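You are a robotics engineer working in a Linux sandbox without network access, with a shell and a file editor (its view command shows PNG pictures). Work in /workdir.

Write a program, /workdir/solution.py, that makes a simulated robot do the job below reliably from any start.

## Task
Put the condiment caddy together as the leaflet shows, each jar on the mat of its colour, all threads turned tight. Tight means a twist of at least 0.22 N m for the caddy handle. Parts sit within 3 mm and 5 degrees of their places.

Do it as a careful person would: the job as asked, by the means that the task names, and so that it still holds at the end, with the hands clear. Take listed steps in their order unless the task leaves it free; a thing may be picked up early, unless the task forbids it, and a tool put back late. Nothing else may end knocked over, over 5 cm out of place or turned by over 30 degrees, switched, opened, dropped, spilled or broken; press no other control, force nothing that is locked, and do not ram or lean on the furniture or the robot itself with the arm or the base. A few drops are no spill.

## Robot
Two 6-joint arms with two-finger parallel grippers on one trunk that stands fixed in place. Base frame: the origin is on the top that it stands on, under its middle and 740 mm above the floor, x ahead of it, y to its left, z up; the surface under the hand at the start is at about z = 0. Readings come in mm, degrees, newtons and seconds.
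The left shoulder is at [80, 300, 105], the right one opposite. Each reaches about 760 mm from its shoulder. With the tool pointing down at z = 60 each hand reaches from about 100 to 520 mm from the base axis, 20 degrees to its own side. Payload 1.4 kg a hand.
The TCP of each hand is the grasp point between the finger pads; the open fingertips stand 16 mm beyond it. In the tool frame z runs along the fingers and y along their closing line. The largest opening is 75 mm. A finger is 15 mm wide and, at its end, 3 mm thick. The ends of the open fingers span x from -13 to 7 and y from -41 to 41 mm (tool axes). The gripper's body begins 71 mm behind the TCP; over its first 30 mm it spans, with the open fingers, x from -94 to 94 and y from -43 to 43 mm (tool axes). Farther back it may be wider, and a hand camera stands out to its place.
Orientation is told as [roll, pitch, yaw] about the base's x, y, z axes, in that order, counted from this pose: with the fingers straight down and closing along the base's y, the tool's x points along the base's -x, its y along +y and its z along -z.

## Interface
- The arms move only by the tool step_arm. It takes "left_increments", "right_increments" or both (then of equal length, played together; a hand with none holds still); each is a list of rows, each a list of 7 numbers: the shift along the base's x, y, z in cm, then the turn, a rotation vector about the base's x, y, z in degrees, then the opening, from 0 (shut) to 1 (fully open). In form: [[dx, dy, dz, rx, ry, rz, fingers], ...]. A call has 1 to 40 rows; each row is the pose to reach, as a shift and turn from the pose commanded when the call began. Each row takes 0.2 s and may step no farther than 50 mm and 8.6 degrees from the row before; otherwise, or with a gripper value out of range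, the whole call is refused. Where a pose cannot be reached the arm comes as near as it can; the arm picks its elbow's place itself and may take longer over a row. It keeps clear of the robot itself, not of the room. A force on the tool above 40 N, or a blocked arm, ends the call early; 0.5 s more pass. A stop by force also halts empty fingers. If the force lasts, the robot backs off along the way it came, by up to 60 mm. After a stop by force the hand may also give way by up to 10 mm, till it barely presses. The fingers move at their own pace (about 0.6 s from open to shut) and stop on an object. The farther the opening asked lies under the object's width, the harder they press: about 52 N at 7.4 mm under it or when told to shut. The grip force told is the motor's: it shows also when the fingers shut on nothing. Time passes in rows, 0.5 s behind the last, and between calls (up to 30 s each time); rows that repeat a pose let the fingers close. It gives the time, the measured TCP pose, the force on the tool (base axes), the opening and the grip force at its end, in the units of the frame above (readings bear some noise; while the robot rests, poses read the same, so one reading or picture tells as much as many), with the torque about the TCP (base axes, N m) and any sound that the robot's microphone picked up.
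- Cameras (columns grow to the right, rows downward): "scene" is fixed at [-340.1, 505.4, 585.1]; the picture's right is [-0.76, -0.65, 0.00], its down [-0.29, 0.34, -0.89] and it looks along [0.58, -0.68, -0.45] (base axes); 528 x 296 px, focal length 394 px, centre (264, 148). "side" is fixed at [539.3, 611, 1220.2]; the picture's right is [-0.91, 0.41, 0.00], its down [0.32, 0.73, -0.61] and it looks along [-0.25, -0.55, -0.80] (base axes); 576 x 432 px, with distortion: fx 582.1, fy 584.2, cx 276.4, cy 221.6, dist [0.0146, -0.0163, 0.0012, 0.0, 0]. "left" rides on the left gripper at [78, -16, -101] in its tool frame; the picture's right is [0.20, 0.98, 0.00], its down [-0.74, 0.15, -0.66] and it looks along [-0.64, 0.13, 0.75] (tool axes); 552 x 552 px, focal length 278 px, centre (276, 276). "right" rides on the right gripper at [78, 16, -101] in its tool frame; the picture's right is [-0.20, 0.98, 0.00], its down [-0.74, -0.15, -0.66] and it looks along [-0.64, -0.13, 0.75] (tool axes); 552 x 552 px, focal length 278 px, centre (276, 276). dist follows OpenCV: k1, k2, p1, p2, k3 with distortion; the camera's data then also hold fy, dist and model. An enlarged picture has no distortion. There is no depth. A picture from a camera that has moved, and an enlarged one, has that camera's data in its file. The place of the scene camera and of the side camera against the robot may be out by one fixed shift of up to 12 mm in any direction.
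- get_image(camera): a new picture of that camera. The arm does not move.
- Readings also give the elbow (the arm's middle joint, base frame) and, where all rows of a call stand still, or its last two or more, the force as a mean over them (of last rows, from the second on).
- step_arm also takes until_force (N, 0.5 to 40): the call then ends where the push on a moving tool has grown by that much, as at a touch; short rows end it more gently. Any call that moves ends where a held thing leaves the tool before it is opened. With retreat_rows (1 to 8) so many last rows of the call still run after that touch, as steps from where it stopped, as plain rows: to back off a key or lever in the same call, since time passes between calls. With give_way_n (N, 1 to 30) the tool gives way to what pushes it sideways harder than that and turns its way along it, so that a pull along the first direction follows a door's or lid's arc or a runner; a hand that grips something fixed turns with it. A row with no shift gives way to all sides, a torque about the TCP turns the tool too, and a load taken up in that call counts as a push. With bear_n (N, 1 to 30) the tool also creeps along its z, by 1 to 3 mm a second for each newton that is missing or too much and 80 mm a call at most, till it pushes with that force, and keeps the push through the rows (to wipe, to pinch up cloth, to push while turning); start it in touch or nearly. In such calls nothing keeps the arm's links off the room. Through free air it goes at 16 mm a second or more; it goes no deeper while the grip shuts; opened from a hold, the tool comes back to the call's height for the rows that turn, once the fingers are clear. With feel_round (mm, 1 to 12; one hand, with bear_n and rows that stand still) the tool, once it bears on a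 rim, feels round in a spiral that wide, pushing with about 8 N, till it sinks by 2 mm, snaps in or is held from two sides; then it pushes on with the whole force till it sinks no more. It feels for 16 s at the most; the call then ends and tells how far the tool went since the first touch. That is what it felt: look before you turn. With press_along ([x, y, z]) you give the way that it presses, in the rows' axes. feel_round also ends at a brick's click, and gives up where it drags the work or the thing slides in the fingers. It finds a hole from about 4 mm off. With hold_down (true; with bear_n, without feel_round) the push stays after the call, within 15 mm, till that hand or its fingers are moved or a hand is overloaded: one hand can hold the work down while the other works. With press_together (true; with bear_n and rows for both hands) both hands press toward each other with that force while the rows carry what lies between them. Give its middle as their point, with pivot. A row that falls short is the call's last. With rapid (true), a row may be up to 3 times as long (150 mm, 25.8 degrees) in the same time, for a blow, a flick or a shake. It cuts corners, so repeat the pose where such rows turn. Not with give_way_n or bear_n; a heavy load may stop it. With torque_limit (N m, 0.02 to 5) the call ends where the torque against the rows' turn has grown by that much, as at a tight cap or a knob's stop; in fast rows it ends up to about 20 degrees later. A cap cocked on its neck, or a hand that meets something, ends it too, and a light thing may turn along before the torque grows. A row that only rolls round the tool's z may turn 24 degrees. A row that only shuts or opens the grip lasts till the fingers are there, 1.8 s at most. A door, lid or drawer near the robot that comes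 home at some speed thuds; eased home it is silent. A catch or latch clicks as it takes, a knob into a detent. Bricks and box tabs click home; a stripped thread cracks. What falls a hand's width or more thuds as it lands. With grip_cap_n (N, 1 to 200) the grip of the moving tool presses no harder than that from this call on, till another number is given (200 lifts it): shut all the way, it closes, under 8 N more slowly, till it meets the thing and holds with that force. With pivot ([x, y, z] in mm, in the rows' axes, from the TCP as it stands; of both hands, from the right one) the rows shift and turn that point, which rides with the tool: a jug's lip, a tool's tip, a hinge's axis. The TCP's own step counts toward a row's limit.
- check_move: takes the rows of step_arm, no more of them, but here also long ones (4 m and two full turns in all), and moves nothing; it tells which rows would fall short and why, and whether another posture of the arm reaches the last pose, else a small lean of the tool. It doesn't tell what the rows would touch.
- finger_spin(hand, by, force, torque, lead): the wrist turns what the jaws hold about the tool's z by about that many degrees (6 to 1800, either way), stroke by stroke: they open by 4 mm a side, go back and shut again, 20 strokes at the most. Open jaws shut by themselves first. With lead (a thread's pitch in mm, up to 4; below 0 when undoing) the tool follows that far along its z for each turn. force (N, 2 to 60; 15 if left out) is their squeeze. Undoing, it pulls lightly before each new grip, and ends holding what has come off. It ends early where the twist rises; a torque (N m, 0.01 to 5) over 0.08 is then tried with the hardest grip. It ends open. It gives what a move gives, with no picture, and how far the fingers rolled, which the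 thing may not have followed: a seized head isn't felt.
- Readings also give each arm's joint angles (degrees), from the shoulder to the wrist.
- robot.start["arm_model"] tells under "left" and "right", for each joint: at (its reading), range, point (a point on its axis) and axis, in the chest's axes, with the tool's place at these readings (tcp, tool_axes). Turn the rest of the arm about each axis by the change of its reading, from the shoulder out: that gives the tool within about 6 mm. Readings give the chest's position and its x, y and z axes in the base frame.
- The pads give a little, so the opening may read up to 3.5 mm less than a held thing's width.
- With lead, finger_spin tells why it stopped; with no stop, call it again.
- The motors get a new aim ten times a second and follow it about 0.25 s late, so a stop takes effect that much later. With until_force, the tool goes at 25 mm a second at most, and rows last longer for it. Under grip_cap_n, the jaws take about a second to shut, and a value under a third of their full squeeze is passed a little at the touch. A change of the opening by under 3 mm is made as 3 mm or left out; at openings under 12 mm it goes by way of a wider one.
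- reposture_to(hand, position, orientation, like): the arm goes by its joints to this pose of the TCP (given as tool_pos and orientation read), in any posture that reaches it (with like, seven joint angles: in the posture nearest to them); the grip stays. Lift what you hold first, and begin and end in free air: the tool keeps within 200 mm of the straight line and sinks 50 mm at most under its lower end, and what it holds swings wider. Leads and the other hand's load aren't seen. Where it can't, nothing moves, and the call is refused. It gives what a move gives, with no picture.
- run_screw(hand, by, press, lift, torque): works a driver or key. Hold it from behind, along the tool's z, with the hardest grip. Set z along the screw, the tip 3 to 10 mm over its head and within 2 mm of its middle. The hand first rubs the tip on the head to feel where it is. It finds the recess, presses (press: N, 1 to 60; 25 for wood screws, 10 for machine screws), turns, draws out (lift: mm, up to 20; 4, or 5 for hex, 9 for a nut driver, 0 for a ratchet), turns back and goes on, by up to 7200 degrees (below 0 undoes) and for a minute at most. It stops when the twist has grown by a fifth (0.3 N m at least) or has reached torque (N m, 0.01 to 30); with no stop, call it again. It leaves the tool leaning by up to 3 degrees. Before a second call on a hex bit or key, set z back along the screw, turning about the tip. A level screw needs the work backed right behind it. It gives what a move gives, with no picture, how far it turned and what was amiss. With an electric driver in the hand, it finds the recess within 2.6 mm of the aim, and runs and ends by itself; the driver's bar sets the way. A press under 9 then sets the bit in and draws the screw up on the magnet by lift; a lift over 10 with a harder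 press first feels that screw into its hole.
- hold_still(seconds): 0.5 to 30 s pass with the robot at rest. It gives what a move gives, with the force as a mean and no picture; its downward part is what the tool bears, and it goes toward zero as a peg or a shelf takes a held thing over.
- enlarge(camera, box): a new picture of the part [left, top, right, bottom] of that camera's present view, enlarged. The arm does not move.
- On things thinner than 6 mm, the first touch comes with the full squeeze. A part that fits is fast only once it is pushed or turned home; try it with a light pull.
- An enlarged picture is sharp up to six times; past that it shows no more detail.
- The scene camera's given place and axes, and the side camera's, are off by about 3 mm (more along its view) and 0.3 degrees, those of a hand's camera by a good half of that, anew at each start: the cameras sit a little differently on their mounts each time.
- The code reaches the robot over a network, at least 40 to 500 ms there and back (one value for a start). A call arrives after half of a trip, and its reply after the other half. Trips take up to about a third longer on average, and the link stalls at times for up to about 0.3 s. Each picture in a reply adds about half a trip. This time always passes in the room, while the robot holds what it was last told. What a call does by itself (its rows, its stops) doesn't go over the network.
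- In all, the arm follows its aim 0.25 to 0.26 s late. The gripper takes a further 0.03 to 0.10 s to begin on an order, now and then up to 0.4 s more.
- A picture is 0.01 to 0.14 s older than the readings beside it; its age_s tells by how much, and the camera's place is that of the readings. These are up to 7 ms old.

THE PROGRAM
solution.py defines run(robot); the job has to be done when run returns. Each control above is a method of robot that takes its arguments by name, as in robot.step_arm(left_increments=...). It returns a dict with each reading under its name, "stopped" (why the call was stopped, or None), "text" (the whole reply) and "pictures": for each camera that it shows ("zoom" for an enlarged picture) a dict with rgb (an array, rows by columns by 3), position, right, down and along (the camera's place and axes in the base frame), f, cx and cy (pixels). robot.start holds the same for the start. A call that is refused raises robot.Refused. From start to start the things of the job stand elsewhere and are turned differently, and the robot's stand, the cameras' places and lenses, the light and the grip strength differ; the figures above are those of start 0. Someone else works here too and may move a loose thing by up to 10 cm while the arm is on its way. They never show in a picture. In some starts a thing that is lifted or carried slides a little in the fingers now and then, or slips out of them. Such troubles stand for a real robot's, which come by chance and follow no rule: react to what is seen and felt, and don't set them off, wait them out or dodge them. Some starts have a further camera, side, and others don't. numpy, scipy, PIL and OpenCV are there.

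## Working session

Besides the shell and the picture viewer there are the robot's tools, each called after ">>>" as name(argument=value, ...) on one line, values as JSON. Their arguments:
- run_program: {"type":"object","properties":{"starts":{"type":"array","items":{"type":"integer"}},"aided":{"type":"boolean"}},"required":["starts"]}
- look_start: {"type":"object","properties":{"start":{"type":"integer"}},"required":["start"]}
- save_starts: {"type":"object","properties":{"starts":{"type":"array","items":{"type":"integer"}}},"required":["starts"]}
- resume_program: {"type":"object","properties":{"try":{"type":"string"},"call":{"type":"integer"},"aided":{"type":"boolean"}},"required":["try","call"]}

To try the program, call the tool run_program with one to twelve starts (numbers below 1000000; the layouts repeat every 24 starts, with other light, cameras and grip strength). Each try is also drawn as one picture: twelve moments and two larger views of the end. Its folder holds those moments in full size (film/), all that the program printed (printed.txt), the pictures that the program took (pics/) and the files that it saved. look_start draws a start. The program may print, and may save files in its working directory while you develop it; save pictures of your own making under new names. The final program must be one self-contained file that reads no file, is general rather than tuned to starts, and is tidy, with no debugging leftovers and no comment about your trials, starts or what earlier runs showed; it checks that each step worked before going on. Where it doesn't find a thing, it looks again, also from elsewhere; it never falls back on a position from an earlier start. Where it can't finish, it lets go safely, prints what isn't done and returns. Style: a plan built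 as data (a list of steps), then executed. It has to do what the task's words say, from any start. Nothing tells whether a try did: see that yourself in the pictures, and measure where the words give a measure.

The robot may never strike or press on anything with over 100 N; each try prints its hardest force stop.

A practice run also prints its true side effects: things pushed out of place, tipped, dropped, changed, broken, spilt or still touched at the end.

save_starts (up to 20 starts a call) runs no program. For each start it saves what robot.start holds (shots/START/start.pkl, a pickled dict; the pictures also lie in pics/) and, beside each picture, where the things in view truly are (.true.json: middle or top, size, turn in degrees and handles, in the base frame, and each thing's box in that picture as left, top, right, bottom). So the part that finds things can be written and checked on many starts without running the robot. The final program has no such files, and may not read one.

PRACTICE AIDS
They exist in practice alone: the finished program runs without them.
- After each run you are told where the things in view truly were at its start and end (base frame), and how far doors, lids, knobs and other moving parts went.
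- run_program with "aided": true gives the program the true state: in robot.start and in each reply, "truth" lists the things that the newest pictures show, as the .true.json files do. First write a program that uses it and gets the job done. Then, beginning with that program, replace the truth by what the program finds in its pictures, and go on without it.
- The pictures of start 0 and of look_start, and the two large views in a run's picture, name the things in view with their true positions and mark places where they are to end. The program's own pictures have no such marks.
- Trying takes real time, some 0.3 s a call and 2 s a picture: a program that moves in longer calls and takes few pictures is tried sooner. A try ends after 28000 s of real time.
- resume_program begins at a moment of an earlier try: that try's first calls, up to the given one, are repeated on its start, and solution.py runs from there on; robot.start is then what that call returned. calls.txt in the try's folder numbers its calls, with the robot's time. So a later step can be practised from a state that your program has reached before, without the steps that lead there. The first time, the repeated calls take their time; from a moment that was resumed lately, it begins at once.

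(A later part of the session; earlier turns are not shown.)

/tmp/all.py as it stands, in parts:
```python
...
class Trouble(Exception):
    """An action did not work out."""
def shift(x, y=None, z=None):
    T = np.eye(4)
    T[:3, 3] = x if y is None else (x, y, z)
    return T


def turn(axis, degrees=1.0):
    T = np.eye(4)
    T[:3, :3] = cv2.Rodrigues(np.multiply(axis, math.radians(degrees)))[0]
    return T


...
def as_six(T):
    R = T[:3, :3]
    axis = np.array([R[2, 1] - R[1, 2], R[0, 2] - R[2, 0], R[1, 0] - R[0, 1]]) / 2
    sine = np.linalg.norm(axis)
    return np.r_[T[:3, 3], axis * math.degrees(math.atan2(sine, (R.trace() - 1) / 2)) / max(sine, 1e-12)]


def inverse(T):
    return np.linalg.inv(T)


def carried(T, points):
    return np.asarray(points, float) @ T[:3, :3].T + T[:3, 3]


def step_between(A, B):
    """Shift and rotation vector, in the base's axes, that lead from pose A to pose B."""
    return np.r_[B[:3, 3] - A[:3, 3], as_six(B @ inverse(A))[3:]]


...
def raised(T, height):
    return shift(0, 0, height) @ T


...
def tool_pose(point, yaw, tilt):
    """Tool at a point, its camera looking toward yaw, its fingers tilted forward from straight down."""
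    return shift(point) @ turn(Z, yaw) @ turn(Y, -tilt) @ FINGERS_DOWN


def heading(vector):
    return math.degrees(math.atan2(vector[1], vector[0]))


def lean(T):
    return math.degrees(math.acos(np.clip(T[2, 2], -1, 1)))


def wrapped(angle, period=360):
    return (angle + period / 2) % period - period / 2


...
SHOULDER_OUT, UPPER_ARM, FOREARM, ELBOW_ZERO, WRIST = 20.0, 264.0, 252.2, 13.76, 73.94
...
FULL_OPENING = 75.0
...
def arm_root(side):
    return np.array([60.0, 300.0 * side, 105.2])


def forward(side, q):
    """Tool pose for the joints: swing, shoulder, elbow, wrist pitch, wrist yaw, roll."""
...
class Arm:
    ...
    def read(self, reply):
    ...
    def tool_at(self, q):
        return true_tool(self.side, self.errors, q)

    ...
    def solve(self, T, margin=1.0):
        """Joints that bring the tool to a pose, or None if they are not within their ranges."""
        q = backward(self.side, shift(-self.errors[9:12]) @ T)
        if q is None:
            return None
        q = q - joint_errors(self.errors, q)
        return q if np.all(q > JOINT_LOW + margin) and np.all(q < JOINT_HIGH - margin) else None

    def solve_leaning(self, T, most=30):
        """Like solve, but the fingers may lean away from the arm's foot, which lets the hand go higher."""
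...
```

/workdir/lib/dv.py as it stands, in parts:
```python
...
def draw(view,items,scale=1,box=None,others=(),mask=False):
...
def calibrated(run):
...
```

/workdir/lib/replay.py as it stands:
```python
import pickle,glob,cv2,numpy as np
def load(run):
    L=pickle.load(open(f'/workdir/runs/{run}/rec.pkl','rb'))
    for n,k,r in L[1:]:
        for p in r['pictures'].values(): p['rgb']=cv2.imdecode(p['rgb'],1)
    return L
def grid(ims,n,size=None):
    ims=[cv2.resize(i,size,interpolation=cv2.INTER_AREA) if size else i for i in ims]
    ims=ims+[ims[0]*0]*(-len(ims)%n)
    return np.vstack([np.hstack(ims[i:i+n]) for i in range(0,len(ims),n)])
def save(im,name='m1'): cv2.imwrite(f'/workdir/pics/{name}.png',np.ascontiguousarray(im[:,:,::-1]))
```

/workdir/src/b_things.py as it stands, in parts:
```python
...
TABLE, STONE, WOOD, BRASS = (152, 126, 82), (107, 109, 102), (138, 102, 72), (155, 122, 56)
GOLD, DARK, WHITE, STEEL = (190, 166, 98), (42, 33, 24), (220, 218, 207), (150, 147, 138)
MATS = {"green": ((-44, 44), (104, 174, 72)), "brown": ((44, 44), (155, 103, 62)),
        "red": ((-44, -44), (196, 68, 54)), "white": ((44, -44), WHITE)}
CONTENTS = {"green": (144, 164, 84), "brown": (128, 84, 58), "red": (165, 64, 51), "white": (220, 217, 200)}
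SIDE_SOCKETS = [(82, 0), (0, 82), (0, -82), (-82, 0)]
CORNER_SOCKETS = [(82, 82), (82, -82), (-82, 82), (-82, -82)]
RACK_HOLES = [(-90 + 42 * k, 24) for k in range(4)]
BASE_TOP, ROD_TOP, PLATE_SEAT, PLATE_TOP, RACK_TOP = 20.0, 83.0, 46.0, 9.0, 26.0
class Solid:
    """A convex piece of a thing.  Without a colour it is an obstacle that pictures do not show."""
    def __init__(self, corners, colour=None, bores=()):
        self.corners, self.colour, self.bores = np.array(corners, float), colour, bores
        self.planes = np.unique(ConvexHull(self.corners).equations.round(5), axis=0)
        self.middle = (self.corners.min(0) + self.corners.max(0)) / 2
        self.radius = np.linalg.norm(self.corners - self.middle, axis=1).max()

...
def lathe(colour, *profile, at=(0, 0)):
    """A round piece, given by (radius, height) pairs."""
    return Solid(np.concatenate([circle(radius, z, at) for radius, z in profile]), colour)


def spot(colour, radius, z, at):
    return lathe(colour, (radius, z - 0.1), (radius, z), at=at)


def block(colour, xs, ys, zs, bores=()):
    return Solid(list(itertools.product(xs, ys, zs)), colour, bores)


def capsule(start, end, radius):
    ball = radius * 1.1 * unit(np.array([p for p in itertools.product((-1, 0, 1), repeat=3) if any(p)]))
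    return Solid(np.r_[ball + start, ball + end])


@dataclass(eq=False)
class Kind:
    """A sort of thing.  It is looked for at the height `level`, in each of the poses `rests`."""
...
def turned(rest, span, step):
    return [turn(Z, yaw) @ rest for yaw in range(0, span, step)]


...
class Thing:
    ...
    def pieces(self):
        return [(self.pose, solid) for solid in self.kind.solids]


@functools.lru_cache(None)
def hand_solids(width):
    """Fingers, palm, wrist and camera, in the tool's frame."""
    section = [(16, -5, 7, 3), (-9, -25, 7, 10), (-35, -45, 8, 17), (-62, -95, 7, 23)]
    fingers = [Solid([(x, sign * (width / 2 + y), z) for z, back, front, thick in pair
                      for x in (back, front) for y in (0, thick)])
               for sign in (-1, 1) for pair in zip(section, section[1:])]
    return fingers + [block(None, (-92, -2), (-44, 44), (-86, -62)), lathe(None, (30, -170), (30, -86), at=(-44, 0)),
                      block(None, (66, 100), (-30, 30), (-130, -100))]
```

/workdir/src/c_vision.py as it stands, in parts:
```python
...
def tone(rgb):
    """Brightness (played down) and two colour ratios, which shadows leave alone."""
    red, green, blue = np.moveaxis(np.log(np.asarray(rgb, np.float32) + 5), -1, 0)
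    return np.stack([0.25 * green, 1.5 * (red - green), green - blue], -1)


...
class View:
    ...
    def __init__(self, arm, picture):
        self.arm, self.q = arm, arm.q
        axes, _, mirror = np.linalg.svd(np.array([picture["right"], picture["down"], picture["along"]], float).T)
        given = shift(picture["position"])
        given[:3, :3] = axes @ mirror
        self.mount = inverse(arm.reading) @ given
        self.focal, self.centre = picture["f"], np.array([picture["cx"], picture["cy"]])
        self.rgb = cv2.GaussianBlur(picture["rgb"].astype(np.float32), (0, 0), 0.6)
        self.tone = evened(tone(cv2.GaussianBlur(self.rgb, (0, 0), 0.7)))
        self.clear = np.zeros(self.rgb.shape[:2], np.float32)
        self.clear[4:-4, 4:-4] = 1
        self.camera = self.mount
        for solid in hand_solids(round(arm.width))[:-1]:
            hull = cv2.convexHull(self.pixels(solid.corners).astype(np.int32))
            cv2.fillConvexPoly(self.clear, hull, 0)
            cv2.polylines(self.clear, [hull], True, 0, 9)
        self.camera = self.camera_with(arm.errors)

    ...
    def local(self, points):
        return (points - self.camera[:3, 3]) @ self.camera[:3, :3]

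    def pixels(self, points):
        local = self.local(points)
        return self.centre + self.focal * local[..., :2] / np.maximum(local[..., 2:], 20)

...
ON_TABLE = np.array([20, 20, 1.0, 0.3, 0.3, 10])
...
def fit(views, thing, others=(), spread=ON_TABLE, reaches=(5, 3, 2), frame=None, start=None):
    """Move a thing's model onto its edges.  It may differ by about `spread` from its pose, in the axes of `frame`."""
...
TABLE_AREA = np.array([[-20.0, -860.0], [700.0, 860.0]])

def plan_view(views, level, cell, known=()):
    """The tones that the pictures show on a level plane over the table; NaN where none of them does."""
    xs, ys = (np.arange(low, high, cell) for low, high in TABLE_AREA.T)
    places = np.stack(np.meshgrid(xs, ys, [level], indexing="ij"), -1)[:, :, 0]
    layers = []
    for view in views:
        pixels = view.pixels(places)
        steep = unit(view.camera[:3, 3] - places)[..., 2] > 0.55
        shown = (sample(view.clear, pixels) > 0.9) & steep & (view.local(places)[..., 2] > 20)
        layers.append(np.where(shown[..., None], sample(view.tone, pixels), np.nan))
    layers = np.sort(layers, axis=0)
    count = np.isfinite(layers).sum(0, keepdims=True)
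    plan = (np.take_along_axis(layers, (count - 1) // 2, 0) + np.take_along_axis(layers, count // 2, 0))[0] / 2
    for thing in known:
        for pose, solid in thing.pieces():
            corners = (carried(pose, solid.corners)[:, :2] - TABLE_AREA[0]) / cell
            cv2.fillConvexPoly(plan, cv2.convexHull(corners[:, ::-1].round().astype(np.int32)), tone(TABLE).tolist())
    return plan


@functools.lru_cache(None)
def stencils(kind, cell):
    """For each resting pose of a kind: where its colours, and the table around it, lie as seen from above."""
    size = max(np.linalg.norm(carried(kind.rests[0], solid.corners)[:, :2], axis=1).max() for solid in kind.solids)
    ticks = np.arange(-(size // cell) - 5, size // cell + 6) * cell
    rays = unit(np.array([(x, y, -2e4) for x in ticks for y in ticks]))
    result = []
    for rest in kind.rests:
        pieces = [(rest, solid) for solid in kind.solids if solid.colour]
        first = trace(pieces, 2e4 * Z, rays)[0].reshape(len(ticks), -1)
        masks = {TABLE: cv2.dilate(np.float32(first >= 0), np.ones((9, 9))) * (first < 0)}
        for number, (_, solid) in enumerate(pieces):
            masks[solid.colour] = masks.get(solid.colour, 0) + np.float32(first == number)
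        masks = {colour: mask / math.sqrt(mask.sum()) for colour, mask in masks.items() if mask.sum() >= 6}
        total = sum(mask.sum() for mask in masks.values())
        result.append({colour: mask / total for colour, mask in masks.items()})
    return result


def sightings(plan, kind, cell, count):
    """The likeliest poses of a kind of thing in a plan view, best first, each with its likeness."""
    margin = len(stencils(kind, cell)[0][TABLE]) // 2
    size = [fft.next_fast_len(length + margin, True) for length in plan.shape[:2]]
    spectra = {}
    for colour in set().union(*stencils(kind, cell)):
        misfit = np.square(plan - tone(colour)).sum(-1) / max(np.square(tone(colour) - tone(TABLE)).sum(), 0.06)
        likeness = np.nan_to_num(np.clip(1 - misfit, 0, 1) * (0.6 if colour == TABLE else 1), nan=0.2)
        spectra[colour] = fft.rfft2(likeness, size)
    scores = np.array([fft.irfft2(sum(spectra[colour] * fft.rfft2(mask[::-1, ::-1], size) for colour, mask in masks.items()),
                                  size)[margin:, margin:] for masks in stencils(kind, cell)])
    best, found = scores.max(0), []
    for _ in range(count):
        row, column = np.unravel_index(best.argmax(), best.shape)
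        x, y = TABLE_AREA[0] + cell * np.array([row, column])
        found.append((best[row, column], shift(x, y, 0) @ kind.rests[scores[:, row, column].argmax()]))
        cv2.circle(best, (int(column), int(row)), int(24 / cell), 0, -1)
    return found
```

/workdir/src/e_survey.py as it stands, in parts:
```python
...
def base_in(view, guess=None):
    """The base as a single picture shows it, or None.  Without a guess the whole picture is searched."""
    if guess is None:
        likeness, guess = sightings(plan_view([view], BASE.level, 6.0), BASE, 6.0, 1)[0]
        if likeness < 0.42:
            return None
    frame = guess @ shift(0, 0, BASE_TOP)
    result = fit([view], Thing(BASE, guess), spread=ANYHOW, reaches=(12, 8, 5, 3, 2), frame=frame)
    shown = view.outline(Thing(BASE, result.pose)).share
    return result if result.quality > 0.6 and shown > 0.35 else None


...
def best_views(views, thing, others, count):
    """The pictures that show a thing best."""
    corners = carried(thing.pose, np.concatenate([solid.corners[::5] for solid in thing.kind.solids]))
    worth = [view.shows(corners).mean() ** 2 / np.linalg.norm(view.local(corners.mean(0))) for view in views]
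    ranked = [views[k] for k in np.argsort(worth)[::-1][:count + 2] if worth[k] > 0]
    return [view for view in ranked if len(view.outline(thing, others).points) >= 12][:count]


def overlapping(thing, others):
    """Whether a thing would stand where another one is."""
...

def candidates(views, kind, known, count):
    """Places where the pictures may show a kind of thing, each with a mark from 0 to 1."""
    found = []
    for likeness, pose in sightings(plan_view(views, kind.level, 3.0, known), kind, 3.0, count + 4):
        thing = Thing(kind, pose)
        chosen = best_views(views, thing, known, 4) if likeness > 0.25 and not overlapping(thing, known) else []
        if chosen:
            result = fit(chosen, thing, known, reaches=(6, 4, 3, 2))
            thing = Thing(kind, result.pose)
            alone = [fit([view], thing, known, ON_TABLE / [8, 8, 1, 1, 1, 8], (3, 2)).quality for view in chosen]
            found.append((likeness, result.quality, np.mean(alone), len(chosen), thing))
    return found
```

View /workdir/pics/m1.png

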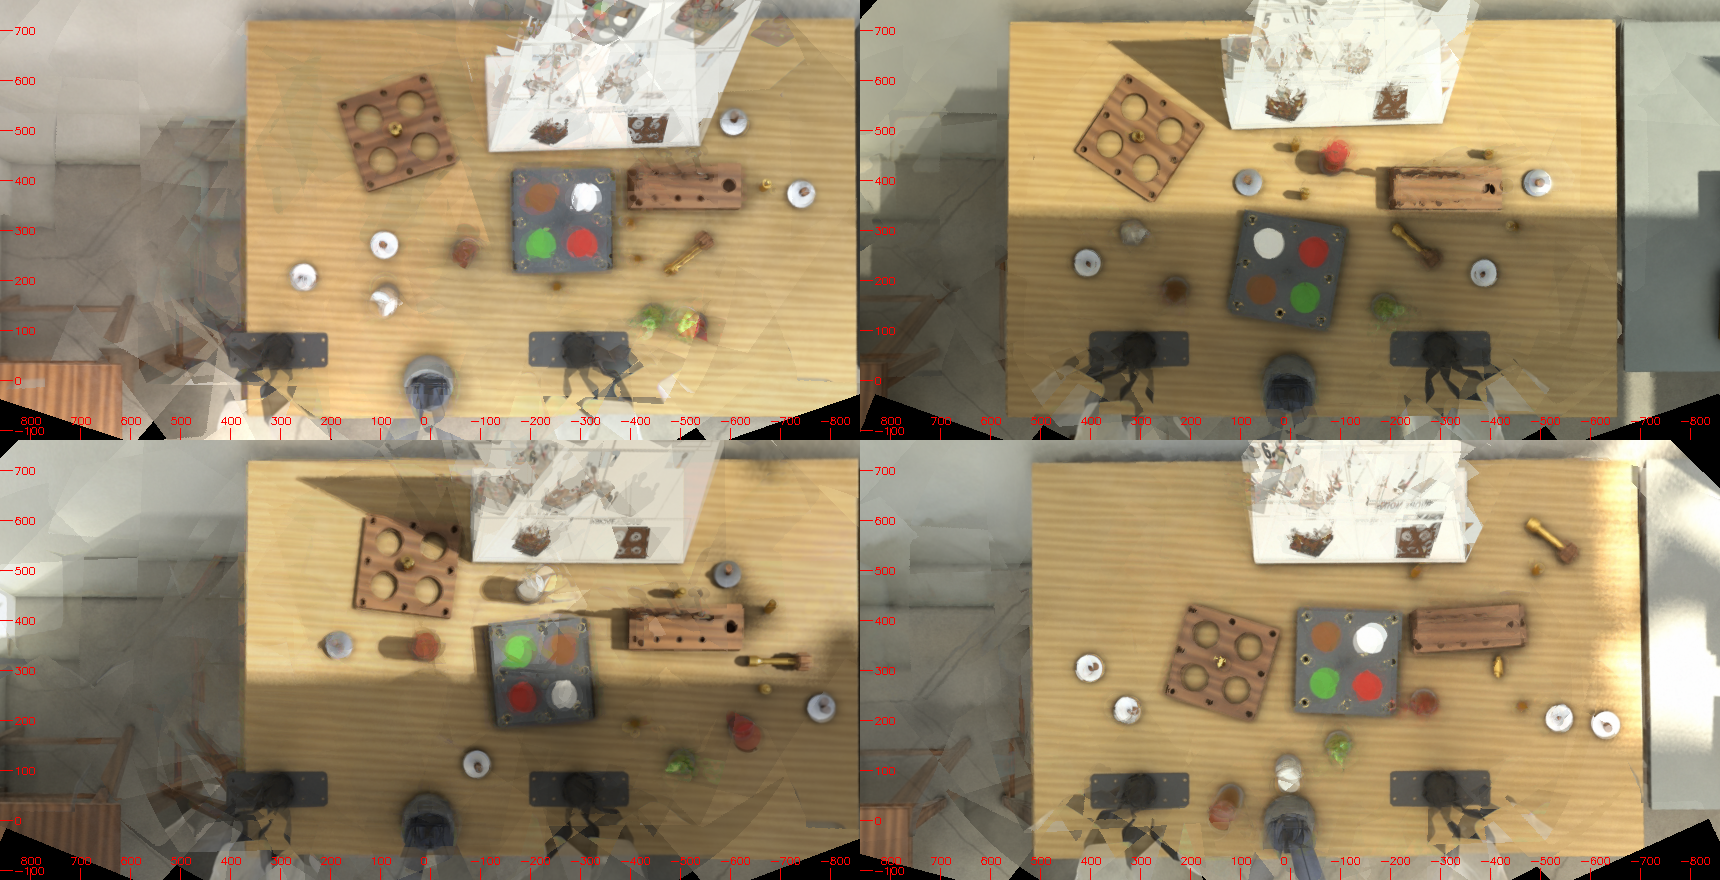

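```bash
cd /workdir && python3 - <<'E'
s=open('src/b_things.py').read()
a=s.index('@dataclass(eq=False)\nclass Kind'); b=s.index('@dataclass(eq=False)\nclass Thing')
s=s[:a]+'''def turned(span, step, rest=np.eye(4)):
    return [turn(Z, yaw) @ rest for yaw in range(0, span, step)]


@dataclass(eq=False)
class Kind:
    """A sort of thing."""
    name: str
    solids: list
    rests: dict         # the poses in which it can rest on the table, by the height at which they show best
    grip: float = 0.0   # how high up it is gripped
    width: float = 0.0  # how wide it is there
    spin: int = 15      # a turn by this angle about its axis changes nothing


UPRIGHT = [np.eye(4)]
BASE = Kind("base", [
    block(STONE, (-100, 100), (-100, 100), (0, BASE_TOP)),
    *[spot(colour, 29.1, BASE_TOP + 0.3, at) for at, colour in MATS.values()],
    *[spot(GOLD, 9.6, BASE_TOP + 0.2, at) for at in SIDE_SOCKETS + CORNER_SOCKETS],
    *[spot(DARK, 6.45, BASE_TOP + 0.3, at) for at in SIDE_SOCKETS + CORNER_SOCKETS],
    lathe(BRASS, (4, BASE_TOP), (4, ROD_TOP))], {BASE_TOP: turned(360, 10)}, spin=360)
PLATE = Kind("ring plate", [
    block(WOOD, (-94, 94), (-94, 94), (0, PLATE_TOP), [(*at, 27.2) for at, _ in MATS.values()]),
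    *[spot(DARK, 6.3, PLATE_TOP + 0.1, at) for at in SIDE_SOCKETS + CORNER_SOCKETS],
    lathe(GOLD, (12, PLATE_TOP), (12, 23)), spot(DARK, 5, 23.1, (0, 0))], {PLATE_TOP: turned(90, 6)}, 28, 24, 90)
RACK = Kind("rack", [
    block(WOOD, (-112, 112), (-42, 42), (0, RACK_TOP)), spot(DARK, 13, RACK_TOP + 0.1, (88, 0)),
    *[spot(DARK, 7, RACK_TOP + 0.1, (x, -y)) for x, y in RACK_HOLES]], {RACK_TOP: turned(360, 6)}, spin=360)
LEAFLET = Kind("leaflet", [Solid([(x, y, z) for y in (-210, 210) for x, z in ((-95, 0), (0, 282), (95, 0))], WHITE)],
               {0: turned(180, 6)}, spin=180)
PILLAR = Kind("pillar", [
    lathe(BRASS, (3.5, 0), (5, 2.5), (5, 9)), lathe(BRASS, (9, 9), (9, 35)), lathe(BRASS, (5, 35), (5, 41.5), (3.5, 44))],
    {20: UPRIGHT, 10: turned(180, 15, shift(-22, 0, 9) @ turn(Y, 90))}, 31, 18)
LID = Kind("lid", [
    lathe(WHITE, (18, 0), (21.5, 3), (21.5, 6.5)), lathe(WHITE, (26.5, 6.5), (26.5, 8.7), (8, 14)),
    lathe(WOOD, (6, 14), (8, 17), (8, 28), (6, 30))], {12: UPRIGHT}, 33, 16)
JARS = {name: Kind(name + " jar", [lathe(colour, (23.5, 3), (23.5, 54)), lathe(None, (26, 0), (26, 70))],
                   {50: UPRIGHT}, 62, 52) for name, colour in CONTENTS.items()}
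HANDLE = Kind("handle", [
    lathe(BRASS, (11.5, 0), (11.5, 18), (6, 26)), lathe(BRASS, (6, 26), (6, 88)),
    lathe(WOOD, (14, 88), (17, 91), (17, 111), (14, 114))],
    {14: turned(360, 10, shift(-57, 0, 11.5) @ turn(Y, 86.6)), 110: UPRIGHT}, 102, 34)
SPOON = Kind("spoon", [
    lathe(WOOD, (3.5, 0), (5, 2), (5, 85)),
    Solid([(x * width, y, z) for width, z in ((3, 85), (8, 94), (11, 104), (9, 115), (3, 121))
           for x in (-1, 1) for y in (-3, 3)], STEEL)], {5: turned(360, 10, shift(-60, 0, 5) @ turn(Y, 90))}, 106, 22, 360)
TRUNK = Kind("trunk", [
    lathe(None, (52, 0), (50, 110)), capsule((0, 0, 100), (-100, 0, 700), 30),
    *[block(None, (24, 100), (y - 102, y + 102), (0, 12)) for y in (-300, 300)],
    *[lathe(None, (48, 0), (48, 140), at=(60, y)) for y in (-300, 300)]], {})


'''+s[b:]
s=s.replace("(-35, -45, 8, 17), (-62, -95, 7, 23)]","(-35, -45, 8, 17), (-54, -95, 7, 23)]").replace("(-86, -62))","(-86, -58))").replace("(-92, -2), (-44, 44)","(-92, 0), (-44, 44)")
s=s.replace("def hand_solids(width):","def hand_solids(width, side):").replace("block(None, (66, 100), (-30, 30), (-130, -100))","block(None, (64, 100), (-16 * side - 16, -16 * side + 16), (-130, -98))")
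open('src/b_things.py','w').write(s)
s=open('src/c_vision.py').read()
s=s.replace("hand_solids(round(arm.width))","hand_solids(round(arm.width), arm.side)")
s=s.replace("def stencils(kind, cell):","def stencils(kind, level, cell):").replace("kind.rests[0]","kind.rests[level][0]").replace("for rest in kind.rests:","for rest in kind.rests[level]:")
s=s.replace("stencils(kind, cell)","stencils(kind, level, cell)").replace("kind.rests[scores","kind.rests[level][scores")
s=s.replace('''def sightings(plan, kind, cell, count):
    """The likeliest poses of a kind of thing in a plan view, best first, each with its likeness."""
''','''def sightings(views, kind, level, known, count):
    """The likeliest poses of a kind of thing, as seen from above, each with its likeness."""
    cell = 6.0 if kind in (BASE, LEAFLET) else 3.0
    plan = plan_view(views, level, cell, known)
''').replace("def plan_view(views, level, cell, known=()):","def plan_view(views, level, cell, known):")
s=s.replace("""    for thing in known:
        for pose, solid in thing.pieces():
            corners = (carried(pose, solid.corners)[:, :2] - TABLE_AREA[0]) / cell
            cv2.fillConvexPoly(plan, cv2.convexHull(corners[:, ::-1].round().astype(np.int32)), tone(TABLE).tolist())
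""","""    for pose, solid in (piece for thing in known for piece in thing.pieces()):
        corners = (carried(pose, solid.corners)[:, :2] - TABLE_AREA[0]) / cell
        cv2.fillConvexPoly(plan, cv2.convexHull(corners[:, ::-1].round().astype(np.int32)), tone(TABLE).tolist())
""")
open('src/c_vision.py','w').write(s)
s=open('src/e_survey.py').read()
s=s.replace("sightings(plan_view([view], BASE.level, 6.0), BASE, 6.0, 1)[0]","sightings([view], BASE, BASE_TOP, [], 1)[0]")
a=s.index('def candidates')
s=s[:a]+'''def candidates(views, kind, known, count):
    """Where the pictures may show a kind of thing, best first, each place with a mark from 0 to 1."""
    found = []
    for level in kind.rests:
        for likeness, pose in sightings(views, kind, level, known, count + 3):
            thing = Thing(kind, pose)
            chosen = best_views(views, thing, known, 4) if likeness > 0.3 and not overlapping(thing, known) else []
            if chosen:
                reaches = (40, 20, 10, 5, 3) if kind is LEAFLET else (6, 4, 3, 2)
                thing.pose = fit(chosen, thing, known, reaches=reaches).pose
                marks = [fit([view], thing, known, ON_TABLE / [8, 8, 1, 1, 1, 8], (3, 2)).quality for view in chosen]
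                found.append((likeness * sum(marks) / (len(marks) + 0.3) / 0.6, thing))
    return sorted(found, key=lambda pair: -pair[0])
'''
open('src/e_survey.py','w').write(s)
E
cat > /tmp/v2.py <<'E'
import sys; sys.path.insert(0,'lib')
from dv import *
ims=[]
for st in (0,3,7,8):
    arms,V,base=calibrated(f'011_start{st}')
    C=candidates(V,LEAFLET,[base],1); print([(round(m,2),as_six(t.pose)) for m,t in C[:2]])
    for i in (8,13,11):
        v=V[i]; im=draw(v,[C[0][1]]).copy()
        for s in TRUNK.solids+LEAFLET.solids:
            P=carried(C[0][1].pose,s.corners) if s in LEAFLET.solids else s.corners
            P=P[v.local(P)[:,2]>20]
            if len(P)>2: cv2.polylines(im,[cv2.convexHull(v.pixels(P).astype(np.int32))],True,(255,0,0),1)
        ims.append(im)
save(grid(ims,4,(440,440)))
E
timeout 300 python3 -u /tmp/v2.py
```

```text
[(np.float32(0.46), array([ 555.7, -326.1,   -0.9,   -0.3,   -0. ,    1.6])), (np.float32(0.45), array([ 555.7, -325.9,   -0.8,   -0.2,   -0. ,    1.7]))]
[(np.float32(0.58), array([600.6, -91.4,  -0.1,  -0. ,   0. ,   1.7])), (np.float32(0.55), array([600.6, -91.3,  -0.1,  -0. ,   0. ,   1.7]))]
[(np.float32(0.49), array([ 608.4, -295.5,   -0.7,   -0.1,    0. ,   -0.4])), (np.float32(0.47), array([ 608.1, -296.1,   -1.6,   -0.1,   -0.1,   -0.1]))]
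[(np.float32(0.6), array([ 607.8, -141.4,   -0.3,    0. ,    0. ,    0.4])), (np.float32(0.58), array([ 607.8, -141.4,   -0.3,   -0. ,    0. ,    0.4]))]
```

View /workdir/pics/m1.png

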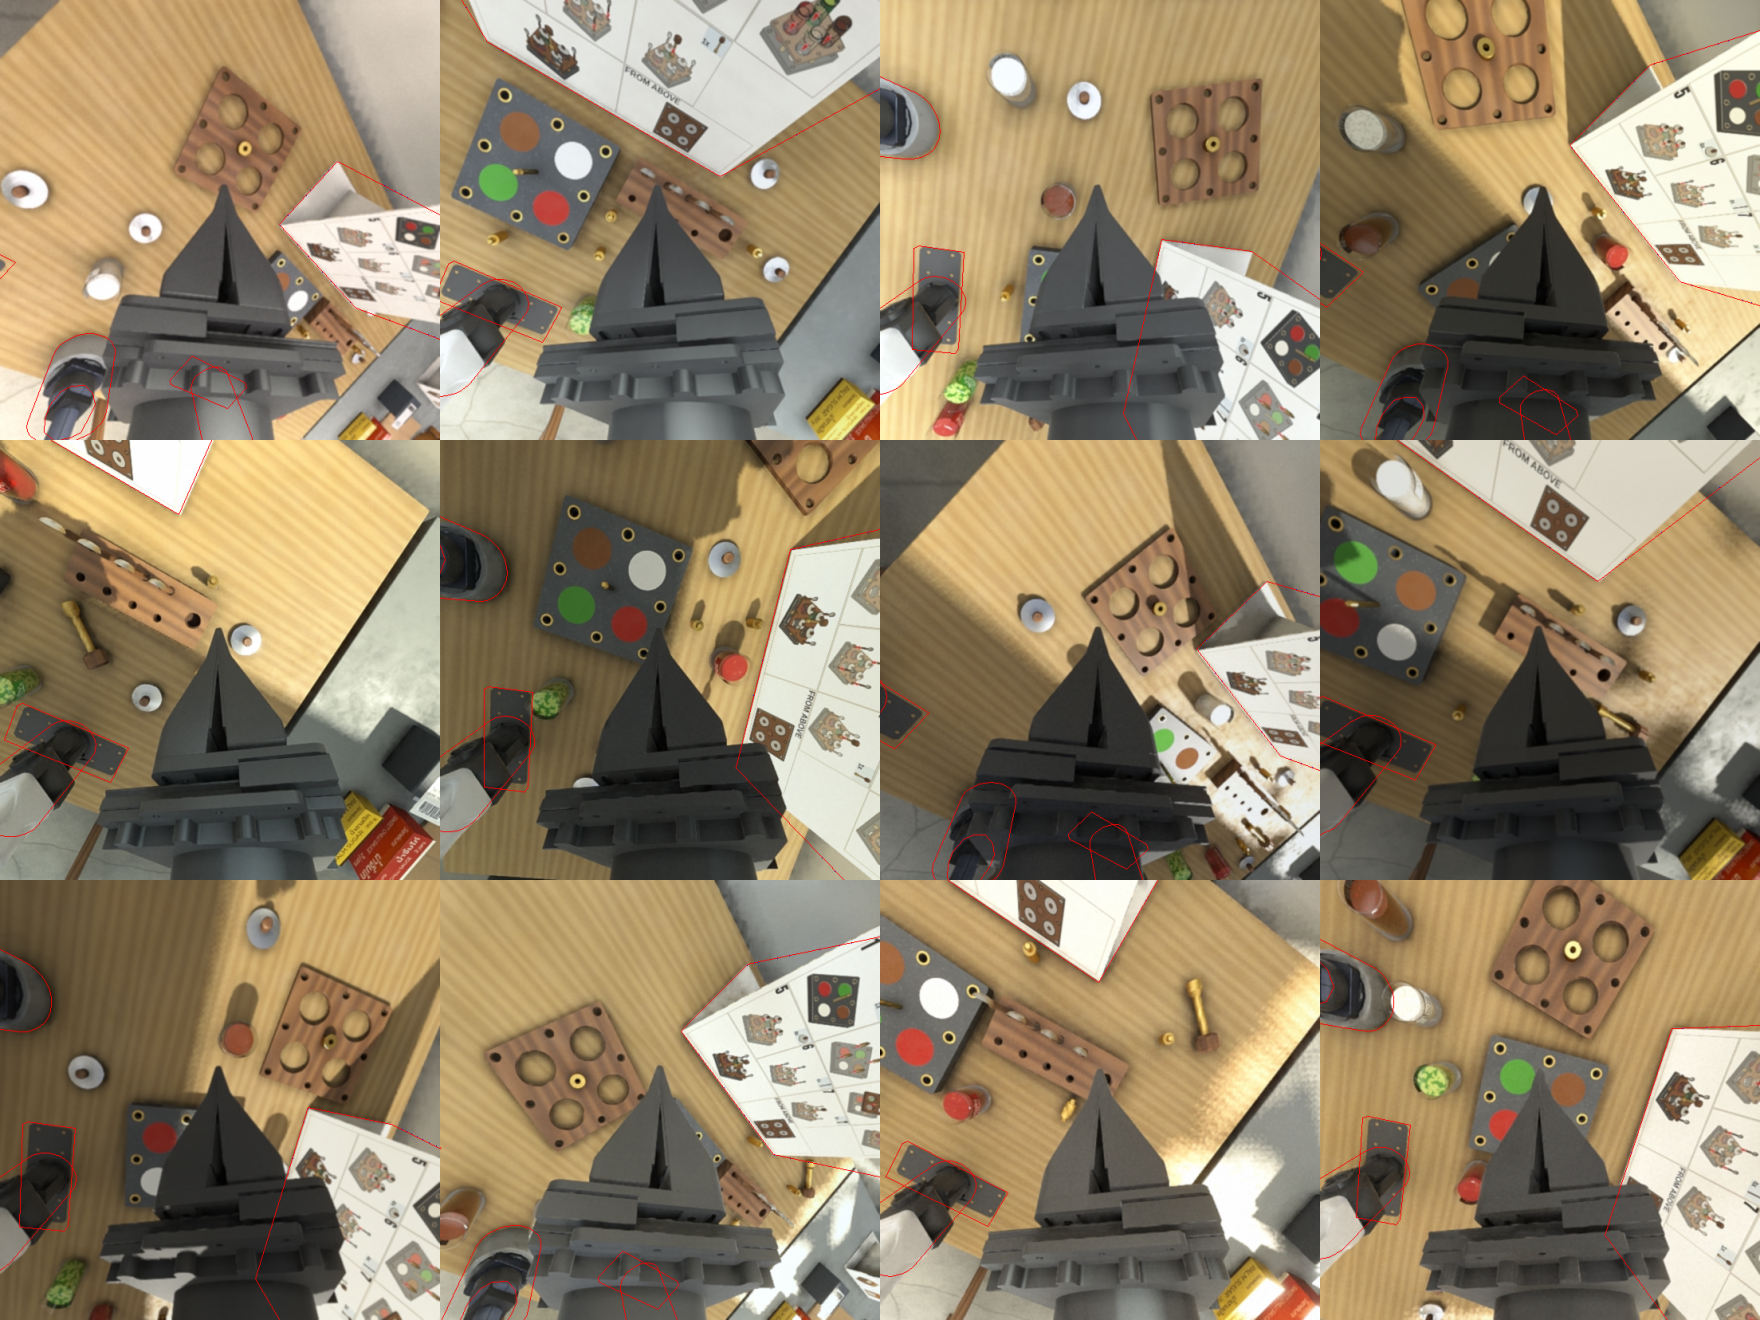

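```bash
cd /workdir && sed -i 's/((-95, 0), (0, 282), (95, 0))/((-100, 0), (0, 280), (100, 0))/' src/b_things.py && cat > src/f_planning.py <<'E'


# ---------------------------------------------------------------- keeping clear

FAR = 30.0
TIGHT = 1.0
ABOVE_PARTS = 85.0


@functools.lru_cache(None)
def skin(solid):
    """Points spread over a piece's surface."""
    spacing = 5 if solid.radius < 30 else 10
    points = [solid.corners]
    for a, b, c in solid.corners[ConvexHull(solid.corners).simplices]:
        count = int(max(np.linalg.norm([b - a, c - a, c - b], axis=1)) / spacing * 1.5) + 1
        shares = np.array([(i, j) for i in range(count + 1) for j in range(count + 1 - i)]) / count
        points.append(a + shares @ [b - a, c - a])
    points = np.concatenate(points)
    return points[np.unique((points / spacing).round(), axis=0, return_index=True)[1]]


@functools.lru_cache(None)
def skin_of(solids):
    return np.concatenate([skin(solid) for solid in solids if not solid.flat])


def links(arm, q):
    """The shoulder, the elbow and the two wrist joints."""
    angles = np.radians([90, q[1], q[1] + q[2] - ELBOW_ZERO, q[1] + q[2] + q[3]])
    steps = np.c_[np.sin(angles), 0 * angles, np.cos(angles)] * [[SHOULDER_OUT], [UPPER_ARM], [FOREARM], [WRIST]]
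    return carried(shift(arm_root(arm.side)) @ turn(Z, q[0]), np.cumsum(steps, axis=0))


class Space:
    """The room that an arm has among the things and the other arm."""

    def __init__(self, arm, other, things):
        joints = links(other, other.q)
        pieces = [piece for thing in (*things, Thing(TRUNK, np.eye(4))) for piece in thing.pieces() if not piece[1].flat]
        pieces += [(np.eye(4), capsule(a, b, 45)) for a, b in zip(joints, joints[1:])]
        pieces += [(other.tool, solid) for solid in hand_solids(FULL_OPENING, other.side)]
        self.arm = arm
        self.pieces = [(inverse(pose), solid) for pose, solid in pieces]
        self.middles = np.array([carried(pose, solid.middle) for pose, solid in pieces])
        self.radii = np.array([solid.radius for _, solid in pieces])

    def distance(self, points, limit=FAR):
        """How near the points come to anything but the table; the limit at most."""
        middle = (points.min(0) + points.max(0)) / 2
        reach = np.linalg.norm(points - middle, axis=1).max()
        for k in np.flatnonzero(np.linalg.norm(self.middles - middle, axis=1) < self.radii + reach + limit):
            into, solid = self.pieces[k]
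            local = carried(into, points)
            near = np.all(np.abs(local - solid.middle) < solid.half + max(limit, 0), axis=1)
            if near.any():
                limit = min(limit, solid.distance(local[near]).min())
        return limit

    def clearance(self, q, opening, load=None, hold=None):
        """The narrowest gap that the arm leaves in a posture, and the height of its lowest point."""
        tool = self.arm.tool_at(q)
        solids = hand_solids(round(opening), self.arm.side)
        fingers, body = carried(tool, skin_of(solids[:-3])), carried(tool, skin_of(solids[-3:]))
        joints = links(self.arm, q)
        bones = np.concatenate([np.linspace(a, b, 8)[3:] for a, b in zip(joints, joints[1:])])
        gap = min(self.distance(fingers), self.distance(body, FAR + 3) - 3, self.distance(bones, FAR + 38) - 38)
        lowest = min(fingers[:, 2].min(), body[:, 2].min() - 3)
        if load:
            points = carried(tool @ hold, skin_of(tuple(load.solids)))
            gap, lowest = min(gap, self.distance(points)), min(lowest, points[:, 2].min())
        return gap, lowest


# ---------------------------------------------------------------- ways through the air

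def polar(arm, T):
    """A tool pose as its bearing and distance from the arm's foot, its height, its yaw from that bearing and its tilt."""
    offset = T[:3, 3] - arm_root(arm.side)
    yaw = heading(T[:3, 1]) - 90
    tilt = math.degrees(math.atan2(turn(Z, yaw)[:3, 0] @ T[:3, 2], -T[2, 2]))
    return np.array([heading(offset), math.hypot(*offset[:2]), T[2, 3], wrapped(yaw - heading(offset)), tilt])


def from_polar(arm, bearing, distance, height, yaw, tilt):
    x, y, _ = arm_root(arm.side) + distance * turn(Z, bearing)[:3, 0]
    return tool_pose((x, y, height), bearing + yaw, tilt)


def ways(arm, goal, most_lean):
    """Lists of postures that lead to a goal posture: up, across and down again, at several heights."""
    def lifted(place, height):
        while height > place[2] and arm.solve_leaning(from_polar(arm, *place[:2], height, *place[3:]), most_lean) is None:
            height -= 10
        return np.r_[place[:2], max(height, place[2]), place[3:]]

    ends = polar(arm, arm.tool), polar(arm, arm.tool_at(goal))
    for height, drawn_in in itertools.product((0, 130, 170, 210, 250, 290), (None, 330, 240, 170)):
        up = [lifted(end, height) for end in ends]
        vias = [lifted(np.r_[end[0], drawn_in, 0, 0, end[4]], max(height, 130)) for end in ends] if drawn_in else []
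        corners = [ends[0], up[0], *vias, up[1], ends[1]]
        places = [place for a, b in zip(corners, corners[1:])
                  for place in np.linspace(a, b, math.ceil(np.abs((b - a) / [5, 25, 20, 10, 10]).max()) + 1)[1:]]
        postures = [arm.solve_leaning(from_polar(arm, *place), most_lean) for place in places[:-1]]
        if all(q is not None for q in postures):
            yield postures + [goal]


def route(space, goal):
    """The way to a posture that is shortest for the room that it leaves."""
    arm = space.arm
    load = arm.load and arm.load.kind
    gap_at = functools.partial(space.clearance, opening=max(arm.opening, arm.width), load=load, hold=arm.hold)
    least = min(4.0, gap_at(arm.q)[0] - 0.5, gap_at(goal)[0] - 0.5)
    best, best_cost = None, math.inf
    for postures in ways(arm, goal, 10 if load in JARS.values() else 30):
        cost = 0.0
        for before, q in zip([arm.q] + postures, postures):
            gap, lowest = gap_at(q)
            move = step_between(forward(arm.side, before), forward(arm.side, q))
            exposed = np.linalg.norm(move[:2]) + np.linalg.norm(move[3:]) * 2
            risk = 150 / max(gap, 1) - 150 / FAR + 0.06 * max(ABOVE_PARTS - lowest, 0)
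            cost += abs(move[2]) * (0.6 + 0.1 * risk) + exposed * (1 + risk)
            if gap < least or lowest < TIGHT or np.abs(q - before).max() > 45 or cost > best_cost:
                break
        else:
            best, best_cost = postures, cost
    if best is None:
        raise Trouble(f"the {arm.name} arm finds no clear way")
    return best


# ---------------------------------------------------------------- choosing a grasp

@dataclass
class Carry:
    """How one arm takes a thing to a place."""
    cost: float
    arm: Arm
    hold: np.ndarray
    take: np.ndarray
    place: np.ndarray
    opening: float


def grasps(thing):
    """Pairs of a tool pose that grips a thing and the thing's pose (a pillar has two ends)."""
    kind, pose = thing.kind, thing.pose
    if lean(pose) < 45:
        point = carried(pose, kind.grip * Z)
        for yaw, tilt in itertools.product(range(0, 360, 180 if kind is SPOON else 15), (0, 10, 20, 30, 40)):
            yield tool_pose(point, heading(pose[:3, 1]) * (kind.spin > 15) + yaw, tilt), pose
    else:
        for pose in [pose] + [pose @ shift(0, 0, 44) @ turn(X, 180)] * (kind is PILLAR):
            point = carried(pose, kind.grip * Z)
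            for yaw, tilt in itertools.product((0, 180), range(-35, 51, 5)):
                tool = tool_pose(point, heading(pose[:3, 2]) + yaw, tilt)
                tips = carried(tool, hand_solids(0, 1)[0].corners)[:, 2].min()
                yield tool @ shift(0, 0, min(tips - 2, 0) / -tool[2, 2]), pose


def stance_cost(space, tool, opening, rise):
    """How awkward it is to come down on a tool pose from `rise` higher; infinite where it cannot be done."""
    arm = space.arm
    postures = [arm.solve(tool, 4), arm.solve(raised(tool, rise), 2), arm.solve_leaning(raised(tool, rise + 40))]
    if any(q is None for q in postures):
        return math.inf
    gap = FAR
    for q in postures:
        here, lowest = space.clearance(q, opening)
        gap = min(gap, here)
        if min(gap, lowest) < TIGHT:
            return math.inf
    _, _, _, yaw, tilt = polar(arm, tool)
    return 60 / gap + abs(yaw) / 40 + (tilt / 20) ** 2 + max(60 - postures[0][2], 0) / 8


def best_carry(space, thing, seat, rise, tilts):
    """The easiest way for an arm to bring a thing to a seat, or None."""
    opening = thing.kind.width + 13
    costs = {}

    def cost_of(tool, rise):
        key = (rise, *np.round(tool[:3].ravel() * np.tile([30, 30, 30, 0.5], 3)))
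        if key not in costs:
            costs[key] = stance_cost(space, tool, opening, rise)
        return costs[key]

    best = None
    for take, pose in grasps(thing):
        hold = inverse(take) @ pose
        cost = cost_of(take, 25)
        for turned_seat in turned(360, thing.kind.spin) if cost < (best.cost if best else math.inf) else []:
            put = seat @ turned_seat @ inverse(hold)
            if tilts[0] <= polar(space.arm, put)[4] <= tilts[1]:
                total = cost + cost_of(put, rise)
                if total < (best.cost if best else math.inf):
                    best = Carry(total, space.arm, hold, take, seat @ turned_seat, opening)
    return best
E
python3 - <<'E'
s=open('/workdir/src/b_things.py').read()
s=s.replace("""        self.radius = np""","""        self.half = self.corners.max(0) - self.middle
        self.flat = self.half[2] < 0.5
        self.radius = np""")
s=s.replace("""    return fingers + [block(None, (-92, 0), (-44, 44), (-86, -58)), lathe(None, (30, -170), (30, -86), at=(-44, 0)),
                      block(None, (64, 100), (-16 * side - 16, -16 * side + 16), (-130, -98))]""","""    return (*fingers, block(None, (-92, 0), (-44, 44), (-86, -58)), lathe(None, (30, -170), (30, -86), at=(-44, 0)),
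            block(None, (64, 100), (-16 * side - 16, -16 * side + 16), (-130, -98)))""")
open('/workdir/src/b_things.py','w').write(s)
E
cat > /tmp/v2.py <<'E'
import sys; sys.path.insert(0,'lib')
from dv import *
K={k.name:k for k in [BASE,PLATE,RACK,HANDLE,LID,PILLAR,*JARS.values()]}
for st in (0,8):
    arms,V,base=calibrated(f'011_start{st}')
    things=[Thing(K[n],p) for n,p in pickle.load(open(f'/tmp/known{st}.pkl','rb'))]
    things.append(candidates(V,LEAFLET,[base],1)[0][1])
    things+= [Thing(SPOON,things[2].pose@shift(x,y,8)) for x,y in RACK_HOLES]
    for a in arms: a.q=np.array([a.side*70,0,75,84,0,0.])
    for t in things[1:]:
        if not t.kind.grip: continue
        out=[]
        for a,b in (arms,arms[::-1]):
            t0=time.time(); sp=Space(a,b,things)
            seat=base.pose@shift(*{PLATE:(0,0,46),HANDLE:(0,0,69),PILLAR:(82,0,11),SPOON:(82,82,10),LID:(44,44,84)}.get(t.kind,(44,44,20)))
            c=best_carry(sp,t,seat,20,(-5,45))
            if c:
                t1=time.time()
                try: r=len(route(sp,a.solve_leaning(raised(c.take,60))))
                except Trouble: r=None
                out.append(f"{a.name} {c.cost:.1f} {polar(a,c.take)[[1,3,4]].round()} {polar(a,c.place@inverse(c.hold))[[1,3,4]].round()} {t1-t0:.1f}s route {r} {time.time()-t1:.1f}s")
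            else: out.append(f'{a.name} - {time.time()-t0:.1f}s')
        print(t.kind.name,t.pose[:2,3].round(),' | '.join(out))
E
timeout 400 python3 -u /tmp/v2.py
```

```text
ring plate [491.  65.] left - 0.7s | right 40.4 [565.  -7.  40.] [260.   8.  40.] 0.5s route 41 1.6s
handle [ 211. -467.] left - 0.1s | right - 0.3s
lid [270.  89.] left - 1.3s | right 15.9 [442. -62.   0.] [312.   3.   0.] 0.9s route 36 2.7s
lid [206. 252.] left - 1.2s | right 25.0 [571. -15.  40.] [312.   4.  40.] 0.7s route 47 1.9s
lid [ 369. -740.] left - 0.3s | right 24.4 [538.  -5.  30.] [312.   1.  30.] 0.8s route 20 1.0s
lid [ 512. -607.] left - 0.3s | right 25.1 [546. -26.  30.] [312.   3.  30.] 0.7s route 13 1.3s
green jar [ 130. -446.] left - 0.3s | right 11.3 [162.   5.   0.] [312.   2.   0.] 1.0s route 7 0.8s
brown jar [257. -70.] left 23.4 [420.   2.  40.] [601.   0.  40.] 1.1s route 45 1.6s | right 11.4 [303.  -4.   0.] [312.   1.   0.] 0.9s route 24 1.9s
red jar [ 111. -531.] left - 0.3s | right 11.3 [237.   2.   0.] [312.  -0.   0.] 1.0s route 7 0.6s
white jar [169.  85.] left 23.5 [241.   3.  40.] [601.  -5.  40.] 1.2s route 34 1.4s | right 11.4 [400.   1.   0.] [312.  -5.  -0.] 1.0s route 42 2.6s
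pillar [ 188. -255.] left - 0.6s | right 21.5 [135. -34.   0.] [342.  58.   0.] 1.2s route 20 1.7s
pillar [ 242. -416.] left - 0.4s | right 20.7 [216.   3.   0.] [342.  54.   0.] 1.4s route 10 1.0s
pillar [ 314. -403.] left - 0.3s | right 24.7 [274.   7.  20.] [342.  -5.  20.] 1.8s route 12 1.3s
pillar [ 381. -665.] left - 0.3s | right 23.6 [486.   4.  10.] [342.  -2.  10.] 1.2s route 20 1.3s
spoon [ 405. -418.] left - 0.0s | right 16.0 [364.  19.  10.] [359.  72.  10.] 0.1s route 13 1.1s
spoon [ 405. -460.] left - 0.0s | right 16.2 [380.  25.  10.] [359.  72.  10.] 0.1s route 11 1.0s
spoon [ 405. -502.] left - 0.0s | right 16.3 [400.  30.  10.] [359.  72.  10.] 0.1s route 10 1.3s
spoon [ 405. -544.] left - 0.0s | right 16.4 [423.  35.  10.] [359.  72.  10.] 0.1s route 9 1.0s
ring plate [314. 135.] left 39.6 [303. -44.  40.] [487.  -3.  40.] 1.0s route 25 2.0s | right 30.3 [503. 119.   0.] [316. -23.   0.] 0.6s route 51 3.0s
handle [ 595. -472.] left - 0.1s | right - 0.2s
lid [303. 401.] left 24.5 [263.  -8.  40.] [478.   6.  40.] 1.5s route 17 0.8s | right - 0.3s
lid [220. 326.] left 25.0 [162.  21.  30.] [478.   3.  30.] 1.7s route 21 2.0s | right - 0.6s
lid [ 191. -631.] left - 0.6s | right 15.1 [356.  -7.   0.] [378.  -3.  -0.] 1.2s route 8 1.5s
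lid [ 203. -540.] left - 0.4s | right 14.9 [279.  -1.   0.] [378.   1.   0.] 1.0s route 8 0.9s
green jar [147. -98.] left 16.0 [408.   3.  20.] [478.   3.  20.] 1.7s route 46 2.3s | right 11.9 [220.   8.  10.] [378.   5.  10.] 1.3s route 39 1.8s
brown jar [ 41. 121.] left 16.5 [180.  21.  20.] [478.   2.  20.] 1.5s route 39 2.9s | right 13.3 [421. -48.   0.] [378.   3.  -0.] 1.2s route 32 3.8s
red jar [ 237. -269.] left 21.2 [596.  -2.  40.] [478. -37.  40.] 0.6s route 49 2.7s | right 11.9 [179.   5.   0.] [378.  -6.   0.] 1.4s route 15 1.9s
white jar [107.   2.] left 17.8 [301.  -9.  30.] [478. -34.  30.] 1.2s route 42 2.5s | right 12.4 [306. -21.   0.] [378.  -2.  -0.] 0.9s route 33 2.3s
pillar [ 494. -492.] left - 0.3s | right 21.7 [475. -81.   0.] [384.  -1.  -0.] 1.4s route 18 1.6s
pillar [ 227. -465.] left - 0.4s | right 19.4 [235.  -0.   0.] [384.   2.  -0.] 1.6s route 8 0.9s
pillar [ 490. -248.] left - 0.3s | right 21.8 [433.  83.   0.] [384.   2.  -0.] 1.4s route 22 2.2s
pillar [ 317. -417.] left - 0.4s | right 24.2 [282.  39.  10.] [384.  -0.  10.] 1.8s route 11 1.5s
spoon [ 398. -264.] left - 0.1s | right 16.0 [340.  -3.  10.] [432.  50.  10.] 0.1s route 17 1.8s
spoon [ 401. -306.] left - 0.0s | right 16.0 [341.   5.  10.] [432.  50.  10.] 0.1s route 15 1.0s
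spoon [ 404. -348.] left - 0.0s | right 16.2 [347.  11.  10.] [432.  50.  10.] 0.1s route 14 1.2s
spoon [ 406. -390.] left - 0.0s | right 16.4 [358.  18.  10.] [432.  50.  10.] 0.1s route 13 1.3s
```

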